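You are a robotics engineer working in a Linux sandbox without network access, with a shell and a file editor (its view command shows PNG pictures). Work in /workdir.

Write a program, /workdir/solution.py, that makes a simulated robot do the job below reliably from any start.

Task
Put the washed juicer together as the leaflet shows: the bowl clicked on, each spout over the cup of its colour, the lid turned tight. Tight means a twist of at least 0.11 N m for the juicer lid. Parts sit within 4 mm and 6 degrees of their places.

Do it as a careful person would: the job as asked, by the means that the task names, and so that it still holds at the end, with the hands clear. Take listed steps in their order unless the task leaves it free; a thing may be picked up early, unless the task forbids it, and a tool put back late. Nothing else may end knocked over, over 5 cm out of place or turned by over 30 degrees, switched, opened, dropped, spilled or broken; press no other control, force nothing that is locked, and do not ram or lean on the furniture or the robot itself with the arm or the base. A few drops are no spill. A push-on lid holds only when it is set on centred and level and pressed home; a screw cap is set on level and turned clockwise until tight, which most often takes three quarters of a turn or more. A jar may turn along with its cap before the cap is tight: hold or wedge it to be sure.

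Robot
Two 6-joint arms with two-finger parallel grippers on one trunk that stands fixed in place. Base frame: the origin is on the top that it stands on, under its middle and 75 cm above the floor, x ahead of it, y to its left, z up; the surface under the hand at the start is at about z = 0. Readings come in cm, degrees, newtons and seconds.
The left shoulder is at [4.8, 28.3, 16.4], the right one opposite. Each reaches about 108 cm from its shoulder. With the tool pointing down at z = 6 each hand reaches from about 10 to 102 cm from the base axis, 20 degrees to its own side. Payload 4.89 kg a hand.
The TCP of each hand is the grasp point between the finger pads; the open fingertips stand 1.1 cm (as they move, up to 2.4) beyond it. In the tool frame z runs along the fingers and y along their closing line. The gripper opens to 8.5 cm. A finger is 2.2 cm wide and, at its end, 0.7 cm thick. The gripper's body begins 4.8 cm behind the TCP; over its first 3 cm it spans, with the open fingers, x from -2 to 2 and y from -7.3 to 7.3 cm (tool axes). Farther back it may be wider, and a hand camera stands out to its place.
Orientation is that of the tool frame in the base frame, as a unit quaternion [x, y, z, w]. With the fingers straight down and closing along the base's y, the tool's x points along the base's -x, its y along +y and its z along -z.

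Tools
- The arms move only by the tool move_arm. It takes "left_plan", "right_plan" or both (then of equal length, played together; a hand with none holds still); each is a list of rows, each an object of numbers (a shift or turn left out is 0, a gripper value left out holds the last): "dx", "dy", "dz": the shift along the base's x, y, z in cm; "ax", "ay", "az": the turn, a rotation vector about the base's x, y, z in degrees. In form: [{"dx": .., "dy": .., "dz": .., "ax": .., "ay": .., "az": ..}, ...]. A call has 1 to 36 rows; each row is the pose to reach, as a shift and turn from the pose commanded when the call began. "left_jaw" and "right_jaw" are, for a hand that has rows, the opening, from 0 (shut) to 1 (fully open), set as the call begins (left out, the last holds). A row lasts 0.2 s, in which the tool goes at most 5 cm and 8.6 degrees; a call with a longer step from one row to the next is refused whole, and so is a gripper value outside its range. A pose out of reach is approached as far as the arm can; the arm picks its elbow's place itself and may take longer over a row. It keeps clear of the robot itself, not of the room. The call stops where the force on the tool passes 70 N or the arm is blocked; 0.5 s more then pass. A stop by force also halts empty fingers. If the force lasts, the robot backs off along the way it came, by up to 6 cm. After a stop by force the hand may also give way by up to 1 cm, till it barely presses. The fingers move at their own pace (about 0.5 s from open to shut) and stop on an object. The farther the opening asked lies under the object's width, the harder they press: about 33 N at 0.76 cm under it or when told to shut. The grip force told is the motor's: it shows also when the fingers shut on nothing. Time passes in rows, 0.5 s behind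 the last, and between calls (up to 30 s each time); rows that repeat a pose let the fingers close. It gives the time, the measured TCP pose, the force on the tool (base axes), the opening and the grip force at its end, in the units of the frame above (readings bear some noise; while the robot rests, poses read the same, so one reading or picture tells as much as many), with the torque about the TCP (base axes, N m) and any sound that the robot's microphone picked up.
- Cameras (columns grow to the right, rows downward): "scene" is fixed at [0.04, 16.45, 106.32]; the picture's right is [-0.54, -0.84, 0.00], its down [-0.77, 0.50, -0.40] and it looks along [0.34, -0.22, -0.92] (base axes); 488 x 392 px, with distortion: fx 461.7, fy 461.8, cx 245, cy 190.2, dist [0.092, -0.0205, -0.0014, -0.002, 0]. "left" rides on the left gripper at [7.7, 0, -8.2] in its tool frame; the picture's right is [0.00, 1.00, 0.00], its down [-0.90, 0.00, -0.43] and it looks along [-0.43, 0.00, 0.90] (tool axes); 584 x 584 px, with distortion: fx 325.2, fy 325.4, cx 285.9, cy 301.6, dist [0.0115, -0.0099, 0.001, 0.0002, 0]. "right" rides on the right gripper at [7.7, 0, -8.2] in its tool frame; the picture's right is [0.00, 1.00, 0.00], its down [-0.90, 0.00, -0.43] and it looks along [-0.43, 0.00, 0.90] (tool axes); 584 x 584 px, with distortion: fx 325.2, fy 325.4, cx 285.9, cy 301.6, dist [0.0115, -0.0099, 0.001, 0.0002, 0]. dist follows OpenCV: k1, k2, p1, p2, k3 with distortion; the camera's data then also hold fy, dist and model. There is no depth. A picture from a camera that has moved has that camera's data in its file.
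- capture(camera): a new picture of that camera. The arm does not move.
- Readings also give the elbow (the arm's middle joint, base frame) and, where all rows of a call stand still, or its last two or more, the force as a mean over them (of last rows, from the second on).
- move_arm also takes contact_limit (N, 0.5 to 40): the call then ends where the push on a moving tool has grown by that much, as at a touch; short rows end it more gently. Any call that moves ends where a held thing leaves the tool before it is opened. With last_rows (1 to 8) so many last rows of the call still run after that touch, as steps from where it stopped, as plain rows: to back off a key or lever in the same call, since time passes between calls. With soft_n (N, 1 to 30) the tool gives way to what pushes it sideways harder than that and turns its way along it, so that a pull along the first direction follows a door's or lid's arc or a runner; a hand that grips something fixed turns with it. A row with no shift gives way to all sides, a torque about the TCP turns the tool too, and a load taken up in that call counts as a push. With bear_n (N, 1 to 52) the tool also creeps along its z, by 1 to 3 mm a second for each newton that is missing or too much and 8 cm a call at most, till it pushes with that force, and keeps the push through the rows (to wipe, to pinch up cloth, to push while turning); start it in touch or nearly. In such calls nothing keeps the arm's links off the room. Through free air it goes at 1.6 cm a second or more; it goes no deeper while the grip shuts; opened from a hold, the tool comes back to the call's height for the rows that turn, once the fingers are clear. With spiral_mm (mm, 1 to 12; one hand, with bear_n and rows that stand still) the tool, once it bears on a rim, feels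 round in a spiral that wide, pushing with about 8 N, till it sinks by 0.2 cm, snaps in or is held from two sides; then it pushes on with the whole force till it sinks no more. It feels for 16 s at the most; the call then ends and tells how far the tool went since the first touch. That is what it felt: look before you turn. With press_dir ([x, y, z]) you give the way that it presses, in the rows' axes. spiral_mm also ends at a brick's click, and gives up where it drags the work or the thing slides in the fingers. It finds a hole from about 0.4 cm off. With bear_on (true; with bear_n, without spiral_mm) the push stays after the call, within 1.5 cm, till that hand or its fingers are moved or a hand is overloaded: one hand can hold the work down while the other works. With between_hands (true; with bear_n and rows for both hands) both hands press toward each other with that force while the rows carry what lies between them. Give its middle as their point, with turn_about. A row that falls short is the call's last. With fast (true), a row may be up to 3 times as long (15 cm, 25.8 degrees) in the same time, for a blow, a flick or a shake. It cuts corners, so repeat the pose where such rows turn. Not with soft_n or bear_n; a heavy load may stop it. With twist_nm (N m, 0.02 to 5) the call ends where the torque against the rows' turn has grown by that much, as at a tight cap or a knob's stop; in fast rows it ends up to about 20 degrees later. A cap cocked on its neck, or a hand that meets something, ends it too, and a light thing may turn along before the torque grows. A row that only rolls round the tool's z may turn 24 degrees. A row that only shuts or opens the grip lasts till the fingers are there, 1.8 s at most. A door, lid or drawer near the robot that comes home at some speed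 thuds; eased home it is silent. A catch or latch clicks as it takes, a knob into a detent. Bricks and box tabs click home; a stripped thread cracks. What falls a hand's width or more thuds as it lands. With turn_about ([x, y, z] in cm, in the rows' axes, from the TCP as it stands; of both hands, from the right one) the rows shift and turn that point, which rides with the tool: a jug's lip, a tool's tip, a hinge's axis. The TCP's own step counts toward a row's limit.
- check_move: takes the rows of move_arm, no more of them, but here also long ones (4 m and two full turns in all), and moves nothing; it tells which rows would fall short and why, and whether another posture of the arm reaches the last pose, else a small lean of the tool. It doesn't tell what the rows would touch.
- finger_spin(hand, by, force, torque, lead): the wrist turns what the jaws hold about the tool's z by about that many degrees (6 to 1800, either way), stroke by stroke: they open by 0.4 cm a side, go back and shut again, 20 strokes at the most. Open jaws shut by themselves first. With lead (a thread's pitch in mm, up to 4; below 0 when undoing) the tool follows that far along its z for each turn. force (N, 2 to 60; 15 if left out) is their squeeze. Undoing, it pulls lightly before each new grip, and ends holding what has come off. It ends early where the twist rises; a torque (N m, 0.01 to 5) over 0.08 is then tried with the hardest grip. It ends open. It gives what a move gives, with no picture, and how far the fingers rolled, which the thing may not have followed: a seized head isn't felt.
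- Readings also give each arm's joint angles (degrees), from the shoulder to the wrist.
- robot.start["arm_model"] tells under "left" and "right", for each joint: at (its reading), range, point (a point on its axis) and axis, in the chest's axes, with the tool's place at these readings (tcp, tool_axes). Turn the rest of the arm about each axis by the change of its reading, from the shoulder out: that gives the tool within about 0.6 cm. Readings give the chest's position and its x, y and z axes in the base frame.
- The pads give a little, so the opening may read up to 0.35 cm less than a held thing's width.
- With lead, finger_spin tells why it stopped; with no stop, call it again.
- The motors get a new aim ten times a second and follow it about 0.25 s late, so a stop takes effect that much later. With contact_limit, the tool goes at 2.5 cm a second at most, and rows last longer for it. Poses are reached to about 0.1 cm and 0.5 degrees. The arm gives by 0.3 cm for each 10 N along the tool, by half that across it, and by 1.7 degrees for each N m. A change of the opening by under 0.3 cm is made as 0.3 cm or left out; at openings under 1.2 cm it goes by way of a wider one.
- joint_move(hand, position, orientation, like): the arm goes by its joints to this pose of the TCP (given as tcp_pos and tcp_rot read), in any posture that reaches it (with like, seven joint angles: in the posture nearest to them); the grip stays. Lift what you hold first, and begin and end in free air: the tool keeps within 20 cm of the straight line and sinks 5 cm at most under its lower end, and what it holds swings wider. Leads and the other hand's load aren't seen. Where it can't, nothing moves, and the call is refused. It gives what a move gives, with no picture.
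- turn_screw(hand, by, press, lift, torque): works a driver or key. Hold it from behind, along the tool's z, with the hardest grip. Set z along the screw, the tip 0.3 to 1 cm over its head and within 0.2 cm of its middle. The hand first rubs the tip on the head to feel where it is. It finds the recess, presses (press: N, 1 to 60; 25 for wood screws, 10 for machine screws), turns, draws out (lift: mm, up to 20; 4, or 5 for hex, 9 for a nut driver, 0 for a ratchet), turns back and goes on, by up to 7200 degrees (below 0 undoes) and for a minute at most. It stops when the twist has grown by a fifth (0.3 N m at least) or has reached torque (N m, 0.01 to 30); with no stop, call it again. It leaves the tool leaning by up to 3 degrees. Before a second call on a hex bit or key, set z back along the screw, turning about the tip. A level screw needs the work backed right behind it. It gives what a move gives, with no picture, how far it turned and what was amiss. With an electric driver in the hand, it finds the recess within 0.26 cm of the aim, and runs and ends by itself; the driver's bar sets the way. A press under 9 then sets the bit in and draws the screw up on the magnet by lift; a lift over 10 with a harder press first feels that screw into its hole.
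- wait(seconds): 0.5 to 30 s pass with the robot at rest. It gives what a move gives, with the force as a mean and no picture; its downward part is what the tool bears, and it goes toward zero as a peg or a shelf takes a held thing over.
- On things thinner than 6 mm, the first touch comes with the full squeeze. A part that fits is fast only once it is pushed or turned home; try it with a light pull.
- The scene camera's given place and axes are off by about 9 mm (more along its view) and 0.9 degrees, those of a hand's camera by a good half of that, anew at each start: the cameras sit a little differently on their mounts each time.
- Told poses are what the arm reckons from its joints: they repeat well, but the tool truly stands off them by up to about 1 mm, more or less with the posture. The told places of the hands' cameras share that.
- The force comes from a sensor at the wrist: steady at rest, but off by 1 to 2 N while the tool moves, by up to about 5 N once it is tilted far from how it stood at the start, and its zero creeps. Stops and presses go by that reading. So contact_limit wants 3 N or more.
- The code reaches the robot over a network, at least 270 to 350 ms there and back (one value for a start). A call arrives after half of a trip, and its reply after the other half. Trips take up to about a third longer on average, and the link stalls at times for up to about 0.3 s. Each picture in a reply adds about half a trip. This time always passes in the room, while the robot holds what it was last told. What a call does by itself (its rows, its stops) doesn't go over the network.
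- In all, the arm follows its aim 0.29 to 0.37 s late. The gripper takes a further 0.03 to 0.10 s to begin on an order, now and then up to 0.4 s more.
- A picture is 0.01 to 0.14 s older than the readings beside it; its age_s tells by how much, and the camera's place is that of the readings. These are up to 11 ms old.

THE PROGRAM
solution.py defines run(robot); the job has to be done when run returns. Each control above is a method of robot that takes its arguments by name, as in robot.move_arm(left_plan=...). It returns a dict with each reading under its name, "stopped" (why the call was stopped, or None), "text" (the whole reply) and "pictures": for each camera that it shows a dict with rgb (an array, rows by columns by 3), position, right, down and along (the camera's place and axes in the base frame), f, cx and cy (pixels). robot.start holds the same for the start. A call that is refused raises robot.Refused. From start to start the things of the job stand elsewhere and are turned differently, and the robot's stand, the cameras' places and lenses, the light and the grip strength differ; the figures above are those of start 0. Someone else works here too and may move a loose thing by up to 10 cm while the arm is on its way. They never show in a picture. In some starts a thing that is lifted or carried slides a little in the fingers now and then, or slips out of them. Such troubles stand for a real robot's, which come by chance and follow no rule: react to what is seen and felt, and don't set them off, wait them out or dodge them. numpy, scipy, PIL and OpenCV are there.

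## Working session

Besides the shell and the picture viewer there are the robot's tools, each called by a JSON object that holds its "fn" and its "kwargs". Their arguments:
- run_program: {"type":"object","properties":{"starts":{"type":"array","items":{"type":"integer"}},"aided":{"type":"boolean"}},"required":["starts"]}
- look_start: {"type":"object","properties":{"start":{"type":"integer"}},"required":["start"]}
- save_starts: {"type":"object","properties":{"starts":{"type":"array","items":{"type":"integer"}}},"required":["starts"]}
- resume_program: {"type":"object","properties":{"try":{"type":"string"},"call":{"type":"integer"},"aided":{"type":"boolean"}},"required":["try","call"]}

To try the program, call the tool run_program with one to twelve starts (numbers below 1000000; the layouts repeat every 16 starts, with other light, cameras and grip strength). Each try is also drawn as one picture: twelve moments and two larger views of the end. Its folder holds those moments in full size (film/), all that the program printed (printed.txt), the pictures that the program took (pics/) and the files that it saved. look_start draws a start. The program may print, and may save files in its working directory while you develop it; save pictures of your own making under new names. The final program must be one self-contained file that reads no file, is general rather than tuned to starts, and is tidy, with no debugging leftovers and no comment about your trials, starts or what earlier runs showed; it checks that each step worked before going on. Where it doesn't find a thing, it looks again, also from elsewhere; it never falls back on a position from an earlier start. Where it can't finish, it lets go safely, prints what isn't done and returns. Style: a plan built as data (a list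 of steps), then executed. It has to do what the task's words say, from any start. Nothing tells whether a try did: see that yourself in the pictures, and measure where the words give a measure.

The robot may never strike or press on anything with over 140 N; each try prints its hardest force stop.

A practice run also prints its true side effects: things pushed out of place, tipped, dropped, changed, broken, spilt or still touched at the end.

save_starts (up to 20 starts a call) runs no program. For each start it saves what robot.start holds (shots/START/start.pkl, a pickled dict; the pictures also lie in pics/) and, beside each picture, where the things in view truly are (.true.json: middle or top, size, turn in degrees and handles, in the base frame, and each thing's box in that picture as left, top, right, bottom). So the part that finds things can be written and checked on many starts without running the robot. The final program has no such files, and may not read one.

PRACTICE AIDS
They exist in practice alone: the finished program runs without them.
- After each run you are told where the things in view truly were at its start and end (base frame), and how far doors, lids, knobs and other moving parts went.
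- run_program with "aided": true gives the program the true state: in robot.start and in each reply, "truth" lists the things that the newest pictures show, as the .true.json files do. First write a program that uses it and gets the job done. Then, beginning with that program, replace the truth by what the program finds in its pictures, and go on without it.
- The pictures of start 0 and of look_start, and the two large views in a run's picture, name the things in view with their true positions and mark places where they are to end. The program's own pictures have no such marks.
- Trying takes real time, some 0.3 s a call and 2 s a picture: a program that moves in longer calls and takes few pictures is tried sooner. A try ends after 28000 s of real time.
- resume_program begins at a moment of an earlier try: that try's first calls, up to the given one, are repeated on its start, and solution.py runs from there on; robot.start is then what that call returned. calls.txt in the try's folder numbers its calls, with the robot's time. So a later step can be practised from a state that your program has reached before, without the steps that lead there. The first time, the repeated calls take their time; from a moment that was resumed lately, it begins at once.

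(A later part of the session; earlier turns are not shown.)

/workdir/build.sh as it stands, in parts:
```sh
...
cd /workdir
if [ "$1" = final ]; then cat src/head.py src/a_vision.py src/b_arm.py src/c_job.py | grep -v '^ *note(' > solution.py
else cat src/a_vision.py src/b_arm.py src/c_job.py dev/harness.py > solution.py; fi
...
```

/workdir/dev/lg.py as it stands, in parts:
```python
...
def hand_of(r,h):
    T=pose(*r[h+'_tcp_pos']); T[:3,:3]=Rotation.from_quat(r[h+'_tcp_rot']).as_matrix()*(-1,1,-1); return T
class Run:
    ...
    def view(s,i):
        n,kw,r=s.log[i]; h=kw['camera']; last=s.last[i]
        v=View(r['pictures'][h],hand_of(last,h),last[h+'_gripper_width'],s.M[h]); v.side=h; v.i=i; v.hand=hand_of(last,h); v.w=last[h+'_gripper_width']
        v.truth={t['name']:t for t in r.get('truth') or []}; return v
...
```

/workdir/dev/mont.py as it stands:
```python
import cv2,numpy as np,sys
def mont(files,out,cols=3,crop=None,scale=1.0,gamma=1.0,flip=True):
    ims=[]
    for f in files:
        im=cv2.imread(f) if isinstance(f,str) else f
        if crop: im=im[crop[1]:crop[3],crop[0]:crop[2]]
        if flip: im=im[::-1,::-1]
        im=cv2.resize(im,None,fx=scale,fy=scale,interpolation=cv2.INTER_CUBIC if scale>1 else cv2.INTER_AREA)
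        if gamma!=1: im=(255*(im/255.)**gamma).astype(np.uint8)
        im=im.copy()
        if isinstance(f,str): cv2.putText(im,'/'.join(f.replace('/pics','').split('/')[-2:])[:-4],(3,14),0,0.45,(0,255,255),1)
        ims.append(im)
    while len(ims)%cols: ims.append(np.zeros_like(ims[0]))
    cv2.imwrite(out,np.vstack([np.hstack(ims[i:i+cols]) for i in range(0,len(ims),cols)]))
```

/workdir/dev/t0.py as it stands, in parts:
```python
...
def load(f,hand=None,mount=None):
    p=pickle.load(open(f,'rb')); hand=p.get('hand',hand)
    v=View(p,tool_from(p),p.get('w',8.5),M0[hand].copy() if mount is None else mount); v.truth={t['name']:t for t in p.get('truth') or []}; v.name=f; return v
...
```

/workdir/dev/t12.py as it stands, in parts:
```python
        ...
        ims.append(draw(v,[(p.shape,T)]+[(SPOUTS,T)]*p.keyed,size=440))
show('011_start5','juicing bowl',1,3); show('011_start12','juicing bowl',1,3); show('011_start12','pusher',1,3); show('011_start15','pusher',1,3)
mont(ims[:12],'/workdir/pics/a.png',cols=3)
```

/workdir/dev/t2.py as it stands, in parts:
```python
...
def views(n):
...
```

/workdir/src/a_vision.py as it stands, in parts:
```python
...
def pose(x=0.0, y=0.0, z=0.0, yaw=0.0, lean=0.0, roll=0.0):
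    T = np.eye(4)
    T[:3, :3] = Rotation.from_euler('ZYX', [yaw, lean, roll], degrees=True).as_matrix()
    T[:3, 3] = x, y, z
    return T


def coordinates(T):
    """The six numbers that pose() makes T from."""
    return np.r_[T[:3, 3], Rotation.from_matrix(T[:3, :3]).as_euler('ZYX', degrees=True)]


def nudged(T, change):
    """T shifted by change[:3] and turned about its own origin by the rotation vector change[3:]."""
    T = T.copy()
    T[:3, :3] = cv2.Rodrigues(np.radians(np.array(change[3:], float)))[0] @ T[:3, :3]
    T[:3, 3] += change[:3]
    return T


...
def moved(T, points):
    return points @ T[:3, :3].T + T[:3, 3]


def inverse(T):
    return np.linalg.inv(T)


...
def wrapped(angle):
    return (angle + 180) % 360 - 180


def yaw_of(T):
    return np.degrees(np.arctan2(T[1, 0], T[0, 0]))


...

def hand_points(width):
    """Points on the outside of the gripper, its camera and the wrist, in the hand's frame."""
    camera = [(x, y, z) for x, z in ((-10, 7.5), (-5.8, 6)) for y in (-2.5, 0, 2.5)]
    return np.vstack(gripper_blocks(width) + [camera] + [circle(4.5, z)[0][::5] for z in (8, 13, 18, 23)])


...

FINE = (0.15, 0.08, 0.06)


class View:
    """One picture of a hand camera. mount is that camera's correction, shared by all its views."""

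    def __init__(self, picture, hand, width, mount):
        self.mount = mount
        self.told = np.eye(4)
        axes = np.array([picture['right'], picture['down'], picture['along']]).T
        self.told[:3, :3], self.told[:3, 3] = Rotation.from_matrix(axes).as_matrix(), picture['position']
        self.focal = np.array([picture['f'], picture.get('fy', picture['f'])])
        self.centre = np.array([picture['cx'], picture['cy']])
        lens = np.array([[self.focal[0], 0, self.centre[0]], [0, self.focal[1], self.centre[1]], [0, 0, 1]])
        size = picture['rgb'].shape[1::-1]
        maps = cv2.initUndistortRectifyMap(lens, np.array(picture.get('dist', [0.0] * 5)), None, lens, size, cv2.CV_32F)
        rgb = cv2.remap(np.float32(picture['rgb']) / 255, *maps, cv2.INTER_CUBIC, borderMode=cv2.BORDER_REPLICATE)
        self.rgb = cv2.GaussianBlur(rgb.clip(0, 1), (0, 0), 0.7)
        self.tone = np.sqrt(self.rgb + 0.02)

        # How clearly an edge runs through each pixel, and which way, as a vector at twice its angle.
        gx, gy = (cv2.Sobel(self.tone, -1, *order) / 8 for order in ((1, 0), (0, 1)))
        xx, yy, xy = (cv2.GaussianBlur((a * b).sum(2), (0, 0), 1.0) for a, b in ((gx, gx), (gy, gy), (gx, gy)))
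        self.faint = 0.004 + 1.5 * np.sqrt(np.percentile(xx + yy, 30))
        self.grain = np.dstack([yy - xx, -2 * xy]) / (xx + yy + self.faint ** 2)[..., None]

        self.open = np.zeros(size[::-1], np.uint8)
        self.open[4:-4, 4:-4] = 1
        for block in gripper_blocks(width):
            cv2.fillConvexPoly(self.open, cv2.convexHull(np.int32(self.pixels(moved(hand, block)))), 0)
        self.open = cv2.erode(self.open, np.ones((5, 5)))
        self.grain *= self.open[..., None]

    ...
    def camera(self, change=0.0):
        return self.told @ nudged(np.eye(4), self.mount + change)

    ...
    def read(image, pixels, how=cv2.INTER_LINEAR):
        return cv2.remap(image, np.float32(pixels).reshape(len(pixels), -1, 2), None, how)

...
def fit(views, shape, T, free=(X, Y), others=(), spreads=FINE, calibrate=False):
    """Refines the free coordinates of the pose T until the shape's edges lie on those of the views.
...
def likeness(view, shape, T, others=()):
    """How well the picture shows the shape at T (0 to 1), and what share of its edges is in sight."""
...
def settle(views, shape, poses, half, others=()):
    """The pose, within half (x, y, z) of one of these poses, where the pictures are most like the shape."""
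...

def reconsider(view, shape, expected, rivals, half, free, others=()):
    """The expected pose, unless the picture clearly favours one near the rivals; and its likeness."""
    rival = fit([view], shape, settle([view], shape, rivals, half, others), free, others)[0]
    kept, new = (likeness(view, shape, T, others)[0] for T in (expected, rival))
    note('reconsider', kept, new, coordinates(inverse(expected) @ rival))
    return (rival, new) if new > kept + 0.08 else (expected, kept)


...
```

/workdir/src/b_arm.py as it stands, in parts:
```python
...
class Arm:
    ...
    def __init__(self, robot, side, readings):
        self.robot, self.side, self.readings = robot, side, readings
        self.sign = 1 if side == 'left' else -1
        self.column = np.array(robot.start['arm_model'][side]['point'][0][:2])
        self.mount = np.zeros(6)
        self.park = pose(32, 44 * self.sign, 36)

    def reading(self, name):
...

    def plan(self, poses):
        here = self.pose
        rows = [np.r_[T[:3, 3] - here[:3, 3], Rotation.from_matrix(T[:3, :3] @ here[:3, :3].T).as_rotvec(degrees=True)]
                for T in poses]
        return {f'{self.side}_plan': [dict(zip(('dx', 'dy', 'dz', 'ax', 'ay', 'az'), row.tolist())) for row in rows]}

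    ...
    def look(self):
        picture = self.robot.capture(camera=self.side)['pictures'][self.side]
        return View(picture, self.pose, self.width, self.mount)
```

View /workdir/pics/a.png

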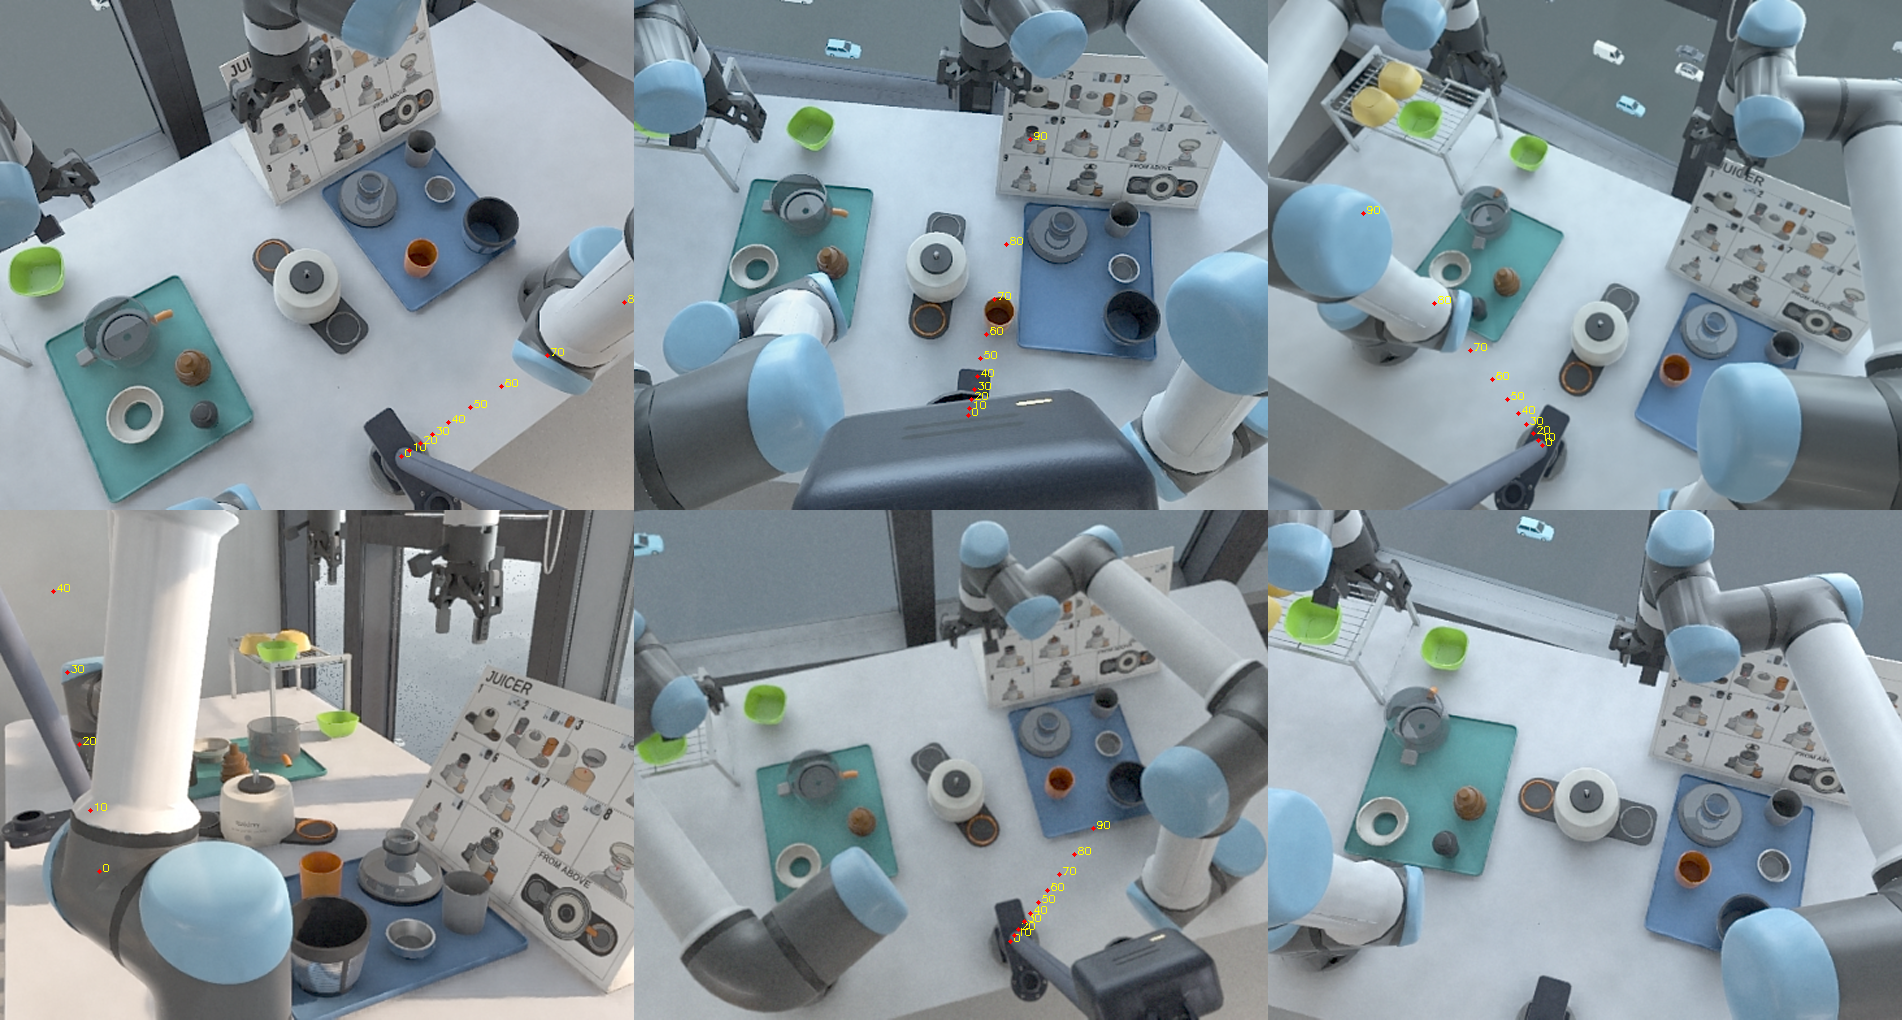

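```bash
cd /workdir/dev && cat > t13.py <<'E'
from lg import *
r=Run('011_start5')
last=None
for i,(n,kw,x) in enumerate(r.log):
    for t in (x.get('truth') or []) if isinstance(x,dict) else []:
        if t['name']=='pusher':
            s=str(t['centre'])+str(t['foot_top_z'])+str(t['yaw'])
            if s!=last: print(i,s,{k:v for k,v in t.items() if 'tilt' in k})
            last=s
print([ (t['name'],t['centre']) for t in r.log[0][2]['truth']])
for i in range(248,300): print(i,r.notes.get(i,'')) if i in r.notes else 0
r=Run('011_start15')
for i in range(130,150): print(i,r.notes.get(i,'')) if i in r.notes else 0
E
python3 t13.py | cut -c1-700; for s in 0 1 2 3 4 5 6 7 8 9 10 11 12 13 14 15; do python3 - <<E
import glob,json
d={}
for f in glob.glob('/workdir/shots/$s/pics/*.true.json'):
    j=json.load(open(f)); j=j if isinstance(j,list) else j.get('things',j)
    for t in j: d[t['name']]=t['centre'][:2]
print($s,' '.join(f"{k.split()[-1][:4] if 'cup' not in k else k[:4]}{d.get(k)}".replace(' ','') for k in ['pusher','auger','hopper','juicing bowl','strainer basket','juice cup','juicer base']))
E
done
```

```text
0 [18.3, 31.4, 4.4][0.4, 8.4]-90.0 {'tilt': 0}
250 [18.1, 31.3, 4.4][0.3, 8.6]-89.0 {'tilt': 3}
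251 [18.1, 31.2, 4.5][0.3, 8.6]-89.0 {'tilt': 3}
255 [18.1, 31.2, 4.4][0.3, 8.6]-89.0 {'tilt': 3}
258 [18.3, 31.4, 4.4][0.4, 8.5]-90.0 {'tilt': 1}
259 [18.3, 31.4, 4.4][0.4, 8.4]-90.0 {'tilt': 1}
260 [18.3, 31.3, 4.4][0.4, 8.5]-90.0 {'tilt': 1}
261 [18.2, 31.3, 4.4][0.3, 8.6]-89.0 {'tilt': 3}
271 [18.5, 31.5, 4.4][0.4, 8.4]-91.0 {'tilt': 0}
311 [18.4, 31.5, 8.5][4.4, 12.5]-90.0 {'tilt': 1}
313 [27.7, 8.9, 29.5][25.4, 33.5]-64.0 {'tilt': 1}
315 [27.7, 9.0, 29.4][25.3, 33.4]-64.0 {'tilt': 0}
316 [27.7, 8.9, 24.3][20.3, 28.4]-64.0 {'tilt': 1}
317 [27.7, 8.9, 22.3][18.2, 26.3]-63.0 {'tilt': 1}
318 [27.7, 8.9, 21.4][17.4, 25.4]-64.0 {'tilt': 0}
[('juicer base', [27.7, 8.9, 5.5]), ('juice cup', [19.3, -3.7, 3.0]), ('pulp cup', [41.4, -26.8, 3.4]), ('juice sieve', [31.6, -27.6, 1.4]), ('hopper', [24.7, 44.3, 2.1]), ('strainer basket', [20.4, -27.4, 4.1]), ('auger', [27.3, 29.9, 4.1]), ('pusher', [18.3, 31.4, 4.4]), ('juicing bowl', [38.3, 37.3, 4.2]), ('juicer lid', [38.1, -14.8, 4.2]), ('square bowl', [47.6, 61.9, 17.1]), ('teal tray', [29.8, 37.4, 0.6]), ('juicer leaflet', [56.6, -22.3, 13.3]), ('square bowl', [57.4, 39.4, 2.2]), ('wire rack', [52.8, 69.0, 8.6]), ('square bowl', [47.4, 74.9, 17.2])]
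249 ['grip hopper left 7.84 0 -1 [75, 180] 7']
250 ['Trouble: the left hand was stopped on its way.']
257 ['grip hopper left 7.84 0 -1 [75, 180] 7']
259 ['confirm hopper 0.9 [24.85 44.33  0.38  0.    0.    0.  ] [-0.03 -0.02]']
261 ['Trouble: the fingers met something on the way down to the hopper.']
270 ['grip hopper left 7.96 10 -1 [0, 180] 9']
272 ['confirm hopper 0.86 [24.9  44.16  0.42  0.    0.    0.  ] [ 0.04 -0.16]']
275 ['confirm hopper 0.84 [24.89 44.17  0.39  0.    0.    0.  ] [-0.01  0.01]']
276 ['shut 0.43']
278 ['reconsider 0.48 0.77 [ 0.25 -0.11 -0.23  0.33 -0.05 -1.83]']
280 ['reconsider 0.59 0.73 [ 0.03 -0.09 -0.09  0.15 -0.06 -0.95]', 'assembly [0.78 0.71]']
283 ['lowered hopper True -0.07 [ 0.02 -0.03]']
284 ['bottom True']
287 ['reconsider 0.87 0.87 [-0.01 -0.   -0.04  0.    0.14 -0.05]', 'check hopper 0.87 [-8.00e-02 -2.00e-02  2.09e+01 -0.00e+00  0.00e+00  0.00e+00]']
131 ['grip strainer basket right 8.36 0 1 [300, 180] 6']
133 ['confirm strainer basket 0.74 [ 19.91 -34.14   0.43   0.     0.     0.  ] [0.01 0.04]']
136 ['confirm strainer basket 0.7 [ 19.89 -34.12   0.44   0.     0.     0.  ] [-0.01  0.02]']
137 ['shut 0.47']
139 ['reconsider 0.55 0.72 [ 0.12  0.01 -0.1   0.   -0.41 -0.47]']
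141 ['reconsider 0.26 0.75 [ 0.71 -1.11 -0.13  0.36 -5.95 -8.52]', 'assembly [0.78 0.8 ]']
145 ['lowered strainer basket True -0.02 [-0.    0.03]']
146 ['bottom True']
149 ['reconsider 0.88 0.88 [0.01 0.   0.06 0.   0.01 0.03]', 'check strainer basket 0.88 [0.01 0.02 9.4  0.   0.   0.  ]']
0 push[23.4,22.5] auge[32.4,20.7] hopp[30.3,32.1] bowl[43.7,27.6] bask[24.3,-38.7] juic[26.4,-24.6] base[33.4,-3.9]
1 push[23.3,21.4] auge[32.3,19.9] hopp[23.0,32.9] bowl[45.3,30.6] bask[25.4,-37.4] juic[31.2,-25.1] base[38.1,1.5]
2 push[18.9,26.6] auge[27.9,25.0] hopp[26.2,37.4] bowl[39.0,32.3] bask[20.4,-32.4] juic[25.9,-19.2] base[25.1,4.1]
3 push[22.8,22.0] auge[31.7,20.3] hopp[22.2,35.2] bowl[42.8,27.6] bask[25.4,-35.8] juic[29.6,-22.3] base[39.5,-0.6]
4 push[23.3,16.4] auge[32.3,14.9] hopp[27.1,32.0] bowl[43.3,22.3] bask[24.8,-41.8] juic[31.6,-25.2] base[42.5,-2.9]
5 push[18.3,31.4] auge[27.3,29.9] hopp[24.7,44.3] bowl[38.3,37.3] bask[20.4,-27.4] juic[19.3,-3.7] base[27.7,8.9]
6 push[18.3,31.4] auge[27.3,29.9] hopp[22.5,46.2] bowl[39.2,44.5] bask[20.4,-27.4] juic[26.9,-3.5] base[38.2,12.3]
7 pushNone auge[32.3,24.9] hopp[25.8,39.2] bowl[43.3,32.3] bask[25.4,-32.4] juic[29.9,-18.6] base[33.7,3.5]
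8 push[23.3,16.4] auge[32.3,14.9] hopp[30.0,32.1] bowl[45.4,22.3] bask[25.4,-42.4] juic[28.5,-30.3] base[39.5,-6.2]
9 push[24.2,25.7] auge[33.3,25.0] hopp[25.7,38.7] bowl[46.3,39.4] bask[23.9,-28.3] juic[31.2,-18.1] base[38.3,3.3]
10 push[23.3,31.4] auge[32.3,29.9] hopp[22.7,42.3] bowl[43.3,37.4] bask[25.3,-28.7] juic[27.9,-12.6] base[32.0,14.0]
11 push[22.5,17.6] auge[31.4,15.5] hopp[30.0,28.2] bowl[43.5,23.4] bask[24.7,-38.6] juic[31.4,-26.9] base[35.2,-5.9]
12 pushNone auge[27.3,24.9] hopp[25.2,40.7] bowl[38.3,32.3] bask[18.4,-30.9] juic[19.2,-20.1] base[31.2,7.7]
13 push[23.3,21.4] auge[32.3,19.9] hopp[28.0,33.8] bowl[43.3,27.4] bask[23.6,-38.1] juic[22.3,-21.1] base[33.9,-2.2]
14 push[23.3,26.4] auge[32.3,24.9] hopp[23.1,42.2] bowl[43.3,32.3] bask[25.4,-32.4] juic[29.4,-21.2] base[35.2,-2.7]
15 push[18.1,27.0] auge[27.1,25.4] hopp[23.6,37.9] bowl[39.5,38.2] baskNone juic[25.8,-16.4] base[25.7,0.8]
```

```bash
cd /workdir/dev && cat > t14.py <<'E'
from lg import *
for d in ('011_start5','011_start12'):
  r=Run(d); on=False
  print('==',d,coordinates(r.base['left']))
  for i,(n,kw,x) in enumerate(r.log):
    N=r.notes.get(i,[])
    if any(l.startswith('grip bowl') for l in N): on=True
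    if any(l.startswith('grip strainer') for l in N): on=False
    if not on: continue
    t=[t for t in (x.get('truth') or []) if t['name']=='juicing bowl'] if isinstance(x,dict) else []
    if n=='capture' and t:
        v=r.view(i); t=t[0]
        print(i,'hand',coordinates(v.hand).round(1),'bowl',t['centre'],t['yaw'],t['tilt'],'rel yaw',round(wrapped(t['yaw']-yaw_of(v.hand)),1),[re.sub(' +',' ',l)[:70] for l in N if not l.startswith(('bottom','assem','hits'))])
    elif N: print(i,[re.sub(' +',' ',l)[:90] for l in N])
E
python3 t14.py | cut -c1-260
```

```text
== 011_start5 [ 27.91   8.89   0.   176.61   0.     0.  ]
108 ['grip bowl left 6.66 0 -1 [135, 135] 2']
110 hand [42.3 33.6 12.3 44.8  0.1  0. ] bowl [38.3, 37.3, 4.2] -90.0 0 rel yaw -134.8 ['confirm bowl 0.75 [ 38.5 37.41 0.43 -90.1 0. 0. ] [-0.03 -0.04]']
113 hand [42.3 33.6  7.7 45.2 -0.2 -0.1] bowl [38.3, 37.3, 4.2] -90.0 0 rel yaw -135.2 ['confirm bowl 0.66 [ 38.51 37.42 0.44 -90.1 0. 0. ] [0.01 0.01]']
114 ['shut 0.52']
116 hand [42.2 33.6 11.7 44.7 -0.2  0.2] bowl [38.5, 37.3, 8.1] -92.0 0 rel yaw -136.7 ['reconsider 0.54 0.66 [ 0.1 0.15 -0.01 0.01 -0.42 0.02]']
118 hand [ 24.    5.3  19.5 -46.2   0.2   0.1] bowl [27.8, 9.0, 15.7] 172.0 0 rel yaw -141.8 ['reconsider 0.63 0.68 [-0.2 -0.1 -0.15 0. 0.42 0.01]']
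120 ['lowered bowl True 1.96 [0. 0.03]']
121 hand [ 24.4   5.   17.3 -40.9  -0.2   0.3] bowl [27.9, 9.0, 13.6] 178.0 0 rel yaw -141.1 []
123 hand [ 24.4   5.   19.4 -40.9  -0.2   0.3] bowl [27.8, 9.0, 15.7] 178.0 0 rel yaw -141.1 ['reconsider 0.65 0.69 [-0.17 -0.05 -0.2 -0. 0.24 0.37]']
125 ['lowered bowl True 2.02 [ 0.05 -0. ]']
126 hand [ 24.4   5.   17.4 -41.3  -0.3  -0. ] bowl [27.9, 9.0, 13.6] 177.0 0 rel yaw -141.7 []
128 hand [ 24.4   5.   19.4 -41.3  -0.2   0.5] bowl [27.9, 9.1, 15.7] 177.0 0 rel yaw -141.7 ['reconsider 0.66 0.69 [-0.18 -0.04 -0.16 -0. 0.32 0.28]']
131 ['lowered bowl True 0.58 [-0.02 -0.08]']
132 hand [ 24.4   4.9  16.  -41.6  -0.4   0.2] bowl [27.8, 8.9, 12.2] 177.0 0 rel yaw -141.4 ['Trouble: the bowl does not go onto its place.']
137 hand [45.3 26.6 33.  -0.2  0.   0.1] bowl [38.5, 37.3, 4.2] -96.0 0 rel yaw -95.8 []
139 hand [50.3 33.6 33.  -0.2  0.   0. ] bowl [38.5, 37.3, 4.2] -96.0 0 rel yaw -95.8 []
141 hand [45.3 40.6 33.   0.3  0.   0. ] bowl [38.5, 37.3, 4.2] -96.0 0 rel yaw -96.3 []
143 ['grip bowl left 6.46 0 -1 [135, 135] 2']
145 hand [42.1 33.2 12.2 38.1  0.1 -0.2] bowl [38.5, 37.3, 4.2] -96.0 0 rel yaw -134.1 ['confirm bowl 0.76 [ 38.72 37.37 0.44 -96.83 0. 0. ] [-0. -0.02]']
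148 hand [42.  33.1  7.7 38.1 -0.1  0.2] bowl [38.5, 37.3, 4.2] -96.0 0 rel yaw -134.1 ['confirm bowl 0.67 [ 38.73 37.38 0.42 -96.83 0. 0. ] [0. 0.]']
149 ['shut 0.52']
151 hand [42.  33.1 11.8 38.1  0.3  0.1] bowl [38.7, 37.2, 8.1] -97.0 0 rel yaw -135.1 ['reconsider 0.5 0.66 [ 0.02 0.18 0. -0. -0.25 0.03]']
153 hand [ 23.9   5.5  19.5 -47.3  -0.1   0. ] bowl [27.8, 9.1, 15.8] 177.0 0 rel yaw -135.7 ['reconsider 0.58 0.7 [-0.1 -0.15 -0.02 -0.01 0.08 -0.04]']
156 ['lowered bowl True 0.13 [-0. -0.03]']
157 hand [ 23.8   5.3  15.5 -48.3   0.1   0.2] bowl [27.7, 8.9, 11.9] 176.0 0 rel yaw -135.7 []
160 hand [ 30.6   6.   21.1 -48.2   0.   -0.3] bowl [27.7, 8.9, 11.9] 176.0 0 rel yaw -135.8 ['reconsider 0.89 0.9 [-0. -0.01 0.08 -0. 0.17 -0.07]', 'check bowl 0.89 [-0.03 0.04 8.1 -0. 0. 0. ]']
165 hand [ 30.6   5.9  20.2 -48.2  -0.   -0.1] bowl [27.7, 8.9, 11.8] 176.0 0 rel yaw -135.8 ['reconsider 0.9 0.91 [-0.01 -0. 0.03 -0. 0.14 -0.06]', 'check bowl 0.9 [ 0.03 0.06 8. -0.19 0. 0. ]']
== 011_start12 [31.28  7.78  0.   -5.46  0.    0.  ]
111 ['grip bowl left 5.39 0 -1 [45, 45] 2']
113 hand [ 34.6  28.7  12.3 -45.5   0.   -0.3] bowl [38.3, 32.3, 4.2] -90.0 0 rel yaw -44.5 ['confirm bowl 0.78 [ 38.41 32.39 0.41 -90.42 0. 0. ] [-0.04 -0.02]']
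116 hand [ 34.7  28.6   7.7 -45.    0.   -0.3] bowl [38.3, 32.3, 4.2] -90.0 0 rel yaw -45.0 ['confirm bowl 0.66 [ 38.39 32.4 0.43 -90.42 0. 0. ] [-0.01 0.01]']
117 ['shut 0.52']
119 hand [ 34.6  28.6  11.6 -45.5   0.1  -0. ] bowl [38.3, 32.3, 8.1] -91.0 0 rel yaw -45.5 ['reconsider 0.68 0.69 [-0.01 0.03 0.04 -0. 0.13 -0.32]']
121 hand [34.1  3.2 19.6 31.7 -0.4  0. ] bowl [31.4, 7.7, 16.0] -14.0 0 rel yaw -45.7 ['reconsider 0.59 0.61 [ 0.09 -0.01 -0.04 0. -0.05 -0.64]']
124 ['lowered bowl True 0.08 [-0.04 0.01]']
125 hand [33.4  2.9 15.5 23.8  0.1  0. ] bowl [31.3, 7.7, 11.9] -22.0 0 rel yaw -45.8 []
128 hand [34.9  9.4 21.1 23.8  0.1 -0.3] bowl [31.3, 7.7, 11.9] -22.0 0 rel yaw -45.8 ['reconsider 0.9 0.9 [-0. -0. 0.04 0. 0.02 -0.05]', 'check bowl 0.9 [ 0.06 0.02 8.1 -16.22 0. 0. ]', 'Trouble: the bowl sits askew.']
131 ['grip bowl right 1.88 0 -1 [15, 15] 2']
133 hand [30.7  2.4 20.  -6.7 -0.1 -0.2] bowl [31.3, 7.7, 11.9] -22.0 0 rel yaw -15.3 ['confirm bowl 0.83 [ 31.3 7.72 8.17 -21.68 0. 0. ] [-0.04 -0.06]']
136 hand [30.7  2.4 15.4 -6.7 -0.3  0.2] bowl [31.3, 7.7, 11.9] -22.0 0 rel yaw -15.3 ['confirm bowl 0.67 [ 31.31 7.72 8.16 -21.68 0. 0. ] [0.01 0. ]']
137 ['shut 0.44']
139 hand [30.7  2.4 19.4 -6.7 -0.2  0. ] bowl [31.3, 7.6, 15.9] -22.0 0 rel yaw -15.3 ['reconsider 0.65 0.66 [-0.02 -0.07 0.12 -0.01 0.38 -0.46]']
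141 hand [32.3  2.5 19.4 10.   0.1 -0.1] bowl [31.4, 7.7, 15.9] -6.0 1 rel yaw -16.0 ['reconsider 0.61 0.67 [ 0.02 -0.08 0.11 -0. 0.32 -0.39]']
144 ['lowered bowl True 0.05 [-0. -0.]']
145 hand [32.2  2.5 15.4 10.1 -0.1 -0. ] bowl [31.3, 7.7, 11.9] -6.0 0 rel yaw -16.1 []
148 hand [35.2  8.5 21.1 10.1  0.5 -0.1] bowl [31.3, 7.7, 11.9] -5.0 0 rel yaw -15.1 ['reconsider 0.89 0.89 [-0. 0. 0.07 0. -0.07 -0.01]', 'check bowl 0.89 [ 0.05 -0.01 8.1 -0.93 0. 0. ]']
153 hand [35.2  8.4 20.1 10.1 -0.1 -0. ] bowl [31.2, 7.7, 11.8] -5.0 0 rel yaw -15.1 ['reconsider 0.88 0.88 [-0. 0. 0.07 0. -0.08 0.01]', 'check bowl 0.88 [ 0. -0.02 8. 0.51 0. 0. ]']
```

```bash
cd /workdir/dev && cat > t15.py <<'E'
from lg import *
r=Run('011_start5')
print([k for k in r.log[r.caps[3]][2].keys()], r.log[r.caps[3]][2]['text'][:300])
for h in ('left','right'):
    A=[]
    for i in r.caps:
        n,kw,x=r.log[i]
        if kw['camera']!=h: continue
        p=x['pictures'][h]; T=np.eye(4); T[:3,:3]=np.array([p['right'],p['down'],p['along']]).T; T[:3,3]=p['position']
        A.append((i,inverse(hand_of(r.last[i],h))@T))
    ref=A[0][1]
    D=np.array([np.r_[(a@inverse(ref))[:3,3],Rotation.from_matrix((a@inverse(ref))[:3,:3]).as_rotvec(degrees=True)] for i,a in A])
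    print(h,len(A),'std',D.std(0),'max',abs(D-np.median(D,0)).max(0))
    for (i,a),d in zip(A,D):
        if i in (116,118,123,151,153): print(i,d)
p=r.log[116][2]['pictures']['left']; print({k:v for k,v in p.items() if k!='rgb'})
E
python3 t15.py | cut -c1-600
```

```text
['stopped', 'text', 'taken', 'truth', 'pictures'] taken
left 48 std [0.03 0.05 0.02 0.09 0.06 0.06] max [0.09 0.11 0.06 0.3  0.26 0.16]
116 [-0.02 -0.07 -0.06 -0.06  0.05  0.09]
118 [ 0.01  0.12 -0.06  0.19  0.04 -0.01]
123 [ 0.01  0.06 -0.07  0.01  0.03  0.07]
151 [ 0.03 -0.03 -0.06 -0.02 -0.03 -0.  ]
153 [-0.01  0.12 -0.06  0.13  0.07 -0.04]
right 43 std [0.02 0.03 0.02 0.07 0.07 0.06] max [0.06 0.11 0.06 0.19 0.23 0.14]
{'position': array([36.86, 28.13, 19.78]), 'right': array([-0.7 ,  0.71,  0.  ]), 'down': array([0.64, 0.63, 0.44]), 'along': array([ 0.31,  0.31, -0.9 ]), 'f': 325.2, 'cx': 285.9, 'cy': 301.6, 'fy': 325.4, 'dist': array([ 0.01, -0.01,  0.  ,  0.  ,  0.  ]), 'model': 'radial', 'age_s': 0.13}
```

```bash
cd /workdir/dev && cat > t15.py <<'E'
from lg import *
def cam(p):
    T=np.eye(4); T[:3,:3]=Rotation.from_matrix(np.array([p['right'],p['down'],p['along']]).T).as_matrix(); T[:3,3]=p['position']; return T
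def diff(A,B): return np.r_[A[:3,3]-B[:3,3],Rotation.from_matrix(A[:3,:3]@B[:3,:3].T).as_rotvec(degrees=True)]
def add(T,row): return nudged(T,np.array([row[k] for k in('dx','dy','dz','ax','ay','az')]))
out={k:[] for k in('R-S','G-S','C-S','G-R','C-R')}
for d in ('011_start5','011_start12','011_start3'):
  r=Run(d); s=r.log[0][2]
  for h in('left','right'):
    lens=inverse(hand_of(s,h))@cam(s['pictures'][h]); R=hand_of(s,h); C=R.copy(); ok=False
    for i,(n,kw,x) in enumerate(r.log[1:],1):
        if n=='move_arm':
            if h+'_plan' in kw:
                row=kw[h+'_plan'][-1]; G=add(R,row); C=add(C,row); ok=not x['stopped'] and 'bear_n' not in kw
                if not ok: C=hand_of(x,h)
            R=hand_of(x,h)
        elif n=='capture' and kw['camera']==h and ok:
            S=cam(x['pictures'][h])@inverse(lens)
            for k,(a,b) in {'R-S':(R,S),'G-S':(G,S),'C-S':(C,S),'G-R':(G,R),'C-R':(C,R)}.items(): out[k].append(diff(a,b))
for k,v in out.items(): v=np.array(v); print(k,len(v),'mean',v.mean(0),'std',v.std(0),'med abs',np.median(abs(v),0))
print(s['pictures']['left']['right'].tolist(),r.log[r.caps[20]][2]['pictures'][r.log[r.caps[20]][1]['camera']]['right'].tolist(),r.log[r.caps[20]][2]['pictures'][r.log[r.caps[20]][1]['camera']]['position'].tolist())
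E
python3 t15.py | cut -c1-600; sed -n '/^12[0-5] /p' ../runs/011_start5/trace.txt | cut -c1-300
```

```text
R-S 232 mean [-0.01  0.    0.    0.    0.01 -0.  ] std [0.03 0.05 0.03 0.07 0.08 0.06] med abs [0.02 0.02 0.02 0.04 0.05 0.04]
G-S 232 mean [-0.    0.01  0.02 -0.   -0.04  0.01] std [0.05 0.06 0.12 0.18 0.18 0.21] med abs [0.04 0.03 0.03 0.1  0.11 0.14]
C-S 232 mean [ 0.02  0.01  0.07 -0.01 -0.05  0.02] std [0.05 0.06 0.22 0.21 0.19 0.21] med abs [0.03 0.04 0.03 0.13 0.13 0.12]
G-R 232 mean [ 0.01  0.    0.02 -0.   -0.05  0.02] std [0.04 0.04 0.12 0.19 0.2  0.22] med abs [0.03 0.03 0.03 0.11 0.11 0.12]
C-R 232 mean [ 0.03  0.    0.06 -0.01 -0.06  0.02] std [0.04 0.05 0.22 0.21 0.21 0.21] med abs [0.03 0.03 0.03 0.12 0.13 0.12]
[0.0001, 1.0, -0.0014] [-0.0045, 1.0, -0.0036] [37.56, -39.56, 18.43]
120 t=218.5 l p=[24.43, 5.01, 17.33] yaw=-40.9 F=[0.0, 0.5, -1.8] T=[-0.12, 0.04, -0.01] w=0.43 {'contact_limit': 4} stopped in row 12 (left hand): the force on the tool changed by as much as was asked; the commanded pose now lies on the row's line, as far along as t
121 capture 
122 t=220.6 l p=[24.39, 5.01, 19.42] yaw=-40.9 F=[-0.7, -0.2, -1.7] T=[-0.04, -0.05, 0.0] w=0.43 {} 
123 capture 
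124 t=222.4 l p=[24.37, 4.98, 19.5] yaw=-41.3 F=[-0.8, -0.2, -1.7] T=[-0.02, -0.05, -0.02] w=0.43 {} 
125 t=225.7 l p=[24.44, 5.01, 17.39] yaw=-41.3 F=[-0.7, 0.6, -1.7] T=[-0.16, -0.04, 0.0] w=0.43 {'contact_limit': 4} stopped in row 12 (left hand): the force on the tool changed by as much as was asked; the commanded pose now lies on the row's line, as far along as t
```

```bash
cd /workdir && cp -r src src_011 && python3 - <<'E'
import re
def sub(path, pairs):
    s=open(path).read()
    for a,b in pairs:
        assert s.count(a)==1,(path,a,s.count(a))
        s=s.replace(a,b)
    open(path,'w').write(s)

sub('src/a_vision.py',[
('''FINE = (0.15, 0.08, 0.06)


class View:
    """One picture of a hand camera. mount is that camera's correction, shared by all its views."""

    def __init__(self, picture, hand, width, mount):
        self.mount = mount
        self.told = np.eye(4)
        axes = np.array([picture['right'], picture['down'], picture['along']]).T
        self.told[:3, :3], self.told[:3, 3] = Rotation.from_matrix(axes).as_matrix(), picture['position']
''','''FINE = (0.15, 0.08, 0.06)


def told_camera(picture):
    T = pose(*picture['position'])
    T[:3, :3] = Rotation.from_matrix(np.array([picture['right'], picture['down'], picture['along']]).T).as_matrix()
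    return T


class View:
    """One picture of a hand camera.

    seat is the camera's told pose on the hand, and mount the correction to it, shared by all that camera's views.
    """

    def __init__(self, picture, width, seat, mount):
        self.told, self.mount = told_camera(picture), mount
        self.hand = self.told @ inverse(seat)
'''),
('moved(hand, block)','moved(self.hand, block)'),
('''def reconsider(view, shape, expected, rivals, half, free, others=()):
    """The expected pose, unless the picture clearly favours one near the rivals; and its likeness."""
    rival = fit([view], shape, settle([view], shape, rivals, half, others), free, others)[0]
    kept, new = (likeness(view, shape, T, others)[0] for T in (expected, rival))
''','''def reconsider(views, shape, expected, rivals, half, free, others=()):
    """The expected pose, unless the pictures clearly favour one near the rivals; and its likeness."""
    rival = fit(views, shape, settle(views, shape, rivals, half, others), free, others)[0]
    kept, new = (np.mean([likeness(view, shape, T, others)[0] for view in views]) for T in (expected, rival))
'''),
('''def hand_points(width):''','''def shows_spout(held):
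    """Whether the hand's camera has a spout well in view when the bowl is held at this pose."""
    spouts = moved(held, np.array([(x, 0, 2.0) for x in (-7.3, 7.3)]))
    return abs(min(spouts, key=lambda spout: spout[0])[1]) < 7


def hand_points(width):'''),
])
sub('src/b_arm.py',[
('''        self.mount = np.zeros(6)
        self.park = pose(32, 44 * self.sign, 36)
''','''        self.seat = inverse(self.pose) @ told_camera(robot.start['pictures'][side])
        self.mount = np.zeros(6)
        self.park = pose(33, 41 * self.sign, 36)
'''),
('''    def plan(self, poses):''','''    def wrist(self, hand):
        """Where the wrist stands (x, y), from the arm's column, when the hand is at this pose."""
        return moved(hand, np.array([0, 0, 24.2]))[:2] - self.column

    def shoulder_room(self, hand, shape, T):
        """How far the drum of the shoulder, which swings with the arm, stays from a body at T."""
        x, y = self.wrist(hand)
        swing = np.arctan2(y, x) + self.sign * np.arcsin(min(13.3 / np.hypot(x, y), 1))
        ahead, aside, above = moved(inverse(pose(*self.column, 16.4, np.degrees(swing))), T[:3, 3])
        from_axis = np.linalg.norm(((ahead, -above) - shape.section).clip(0), axis=1).min()
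        return max(from_axis - 8.3, abs(aside + 13 * self.sign) - 8 - shape.radius)

    def plan(self, poses):'''),
('View(picture, self.pose, self.width, self.mount)','View(picture, self.width, self.seat, self.mount)'),
])
E
cat dev/mock.py
```

```text
"""Crude stand-in robot (edge drawings, no physics) for catching coding mistakes."""
import sys,pickle,json,glob,time,os,importlib.util
import numpy as np,cv2
from scipy.spatial.transform import Rotation
spec=importlib.util.spec_from_file_location('sol','/workdir/solution.py'); S=importlib.util.module_from_spec(spec); spec.loader.exec_module(S)
from types import SimpleNamespace
pose,moved,inverse=S.pose,S.moved,S.inverse
NAMES=dict(zip(['pulp cup','juice cup','juice sieve','juicing bowl','strainer basket','auger','juicer lid','hopper','pusher'],S.PARTS))
class Mock:
    class Refused(Exception): pass
    def __init__(s,i,events=None):
        st=pickle.load(open(f'/workdir/shots/{i}/start.pkl','rb')); s.st=st; T={}; s.events=events; s.n=0
        for f in glob.glob(f'/workdir/shots/{i}/pics/*.true.json'):
            for t in json.load(open(f))['things']: T[t['name']]=t
        tp=lambda t:pose(*t['centre'][:2],t['foot_top_z'][0],t['yaw'])
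        s.base=tp(T['juicer base']); s.P={p:tp(T[n]) for n,p in NAMES.items() if n in T}
        s.H={h:pose(*st[h+'_tcp_pos']) for h in('left','right')}; s.w={h:8.5 for h in s.H}; s.held={}; s.t=0; s.turn=0; s.tq=0; s.snapped=False
        s.start={**st,**s.read()}
    def read(s,stopped=None):
        r={'stopped':stopped,'text':'','clock':s.t}
        for h,H in s.H.items():
            r.update({h+'_tcp_pos':H[:3,3].round(2).tolist(),h+'_tcp_rot':Rotation.from_matrix(H[:3,:3]*(-1,1,-1)).as_quat().tolist(),h+'_gripper_width':s.w[h],h+'_force':[0,0,0],h+'_torque':[0,0,s.tq],h+'_grip_force':0})
        return r
    def rest(s,p,T):
        if S.apart(T,s.base@pose(p.x))<.5: return p.z+(0 if p.keyed and s.snapped or p.name=='lid' and s.turn>100 else p.proud)
        return .4
    def check_move(s,**k):
        h='left' if 'left_plan' in k else 'right'; s.t+=.35
        for r in k[h+'_plan']:
            H=S.nudged(s.H[h],[r[a] for a in('dx','dy','dz','ax','ay','az')])
            if np.linalg.norm(moved(H,np.array([0,0,24.2]))[:2]-(6,42 if h=='left' else -42))<21: return {'text':'short'}
        return {'every row is in reach':'','text':'ok'}
    def move_arm(s,**k):
        h='left' if 'left_plan' in k else 'right'; rows=k[h+'_plan']; assert 1<=len(rows)<=36; H0=s.H[h]; stopped=None; extra={}; s.n+=1
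        if h+'_jaw' in k:
            w=k[h+'_jaw']*8.5; assert 0<=w<=8.5
            if h in s.held and w>s.w[h]:
                p,_=s.held.pop(h); s.P[p]=pose(*s.P[p][:2,3],s.rest(p,s.P[p]),S.yaw_of(s.P[p])); s.tq=0
            if h not in s.held:
                s.w[h]=w
                for p,T in s.P.items():
                    tip=moved(inverse(T)@H0,np.array([0,0,-S.fingertip(p.width)]))
                    if w<p.width and abs(np.hypot(*tip[:2])-p.wall)<.8 and 0<p.shape.height-tip[2]<p.depth+.5: s.held[h]=p,inverse(H0)@T; s.w[h]=p.width
        prev=H0
        for r in rows:
            H=S.nudged(H0,[r[a] for a in('dx','dy','dz','ax','ay','az')]); s.t+=.2
            ang=np.degrees(Rotation.from_matrix(H[:3,:3]@prev[:3,:3].T).magnitude())
            assert np.linalg.norm(H[:3,3]-prev[:3,3])<=5 and ang<=8.6
            if h in s.held:
                p,G=s.held[h]; T=H@G; z=s.rest(p,T)
                if p.name=='lid' and 'bear_n' in k:
                    s.turn+=ang; s.tq=0 if s.turn<300 else .2 if s.turn<319 else .5
                    if s.tq>k.get('twist_nm',9): stopped='twist'
                elif T[2,3]<z-.05: H=S.shifted(H,z=z-T[2,3]); stopped='force'
                s.P[p]=H@G
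            s.H[h]=prev=H
            if stopped: break
        if k.get('bear_n',0)>20 and not s.snapped: s.snapped=True; extra={'heard':'snap'}; s.P[S.JUICING_BOWL][2,3]=8
        s.t+=.85
        if s.events: stopped=s.events(s,h) or stopped
        return {**s.read(stopped),**extra}
    def capture(s,camera):
        H=s.H[camera]; Tt=H@np.diag([-1.,1,-1,1]); R=Tt[:3,:3]; s.t+=.5
        pic=dict(rgb=np.full((584,584,3),150,np.uint8),position=moved(Tt,np.array([7.7,0,-8.2])),right=R@[0,1,0],down=R@[-.9025,0,-.4307],along=R@[-.4307,0,.9025],f=325.,cx=292.,cy=292.)
        v=S.View(pic,H,s.w[camera],np.zeros(6)); im=pic['rgb']
        B=[(S.BASE,s.base,0),(S.MOTOR,s.base,0)]+[(p.shape,T,p.orange) for p,T in s.P.items()]+[(S.SPOUTS,s.P[S.JUICING_BOWL],0)]
        occ=[(a,T) for a,T,_ in B if a not in(S.MOTOR,S.SPOUTS)]
        def seg(P,Tg,col,th,oth):
            k=v.in_sight(P,oth)
            for a,b in zip(v.pixels(P[k]-.3*Tg[k]),v.pixels(P[k]+.3*Tg[k])): cv2.line(im,tuple(np.int32(a*16)),tuple(np.int32(b*16)),col,th,cv2.LINE_AA,4)
        P,Tg=S.circle(2.98,1,S.RING_X); seg(moved(s.base,P),Tg@s.base[:3,:3].T,(200,130,60),3,occ[1:])
        T=s.P[S.JUICING_BOWL]; P,Tg=S.line((6,0,2.7),(8,0,2.3)); seg(moved(T,P),Tg@T[:3,:3].T,(200,130,60),4,[])
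        for a,T,o in B:
            P,Tg=v.outline(a,T)
            if o: seg(P,Tg,(190,140,80),5,[b for b in occ if b[1] is not T])
        for a,T,o in B:
            P,Tg=v.outline(a,T)
            if len(P): seg(P,Tg,(90,40,10) if o else (30,30,30),1,[b for b in occ if b[1] is not T])
        return {'pictures':{camera:pic},'text':''}
def go(i,events=None):
    os.makedirs('/tmp/mock',exist_ok=True); os.chdir('/tmp/mock')
    m=Mock(i,events); t=time.time(); S.run(m); print('robot s',round(m.t),'cpu',round(time.time()-t))
    for p,T in m.P.items(): print('  ',p.name,S.coordinates(inverse(m.base)@T).round(2))
    return m
if __name__=='__main__': go(int(sys.argv[1]))
```

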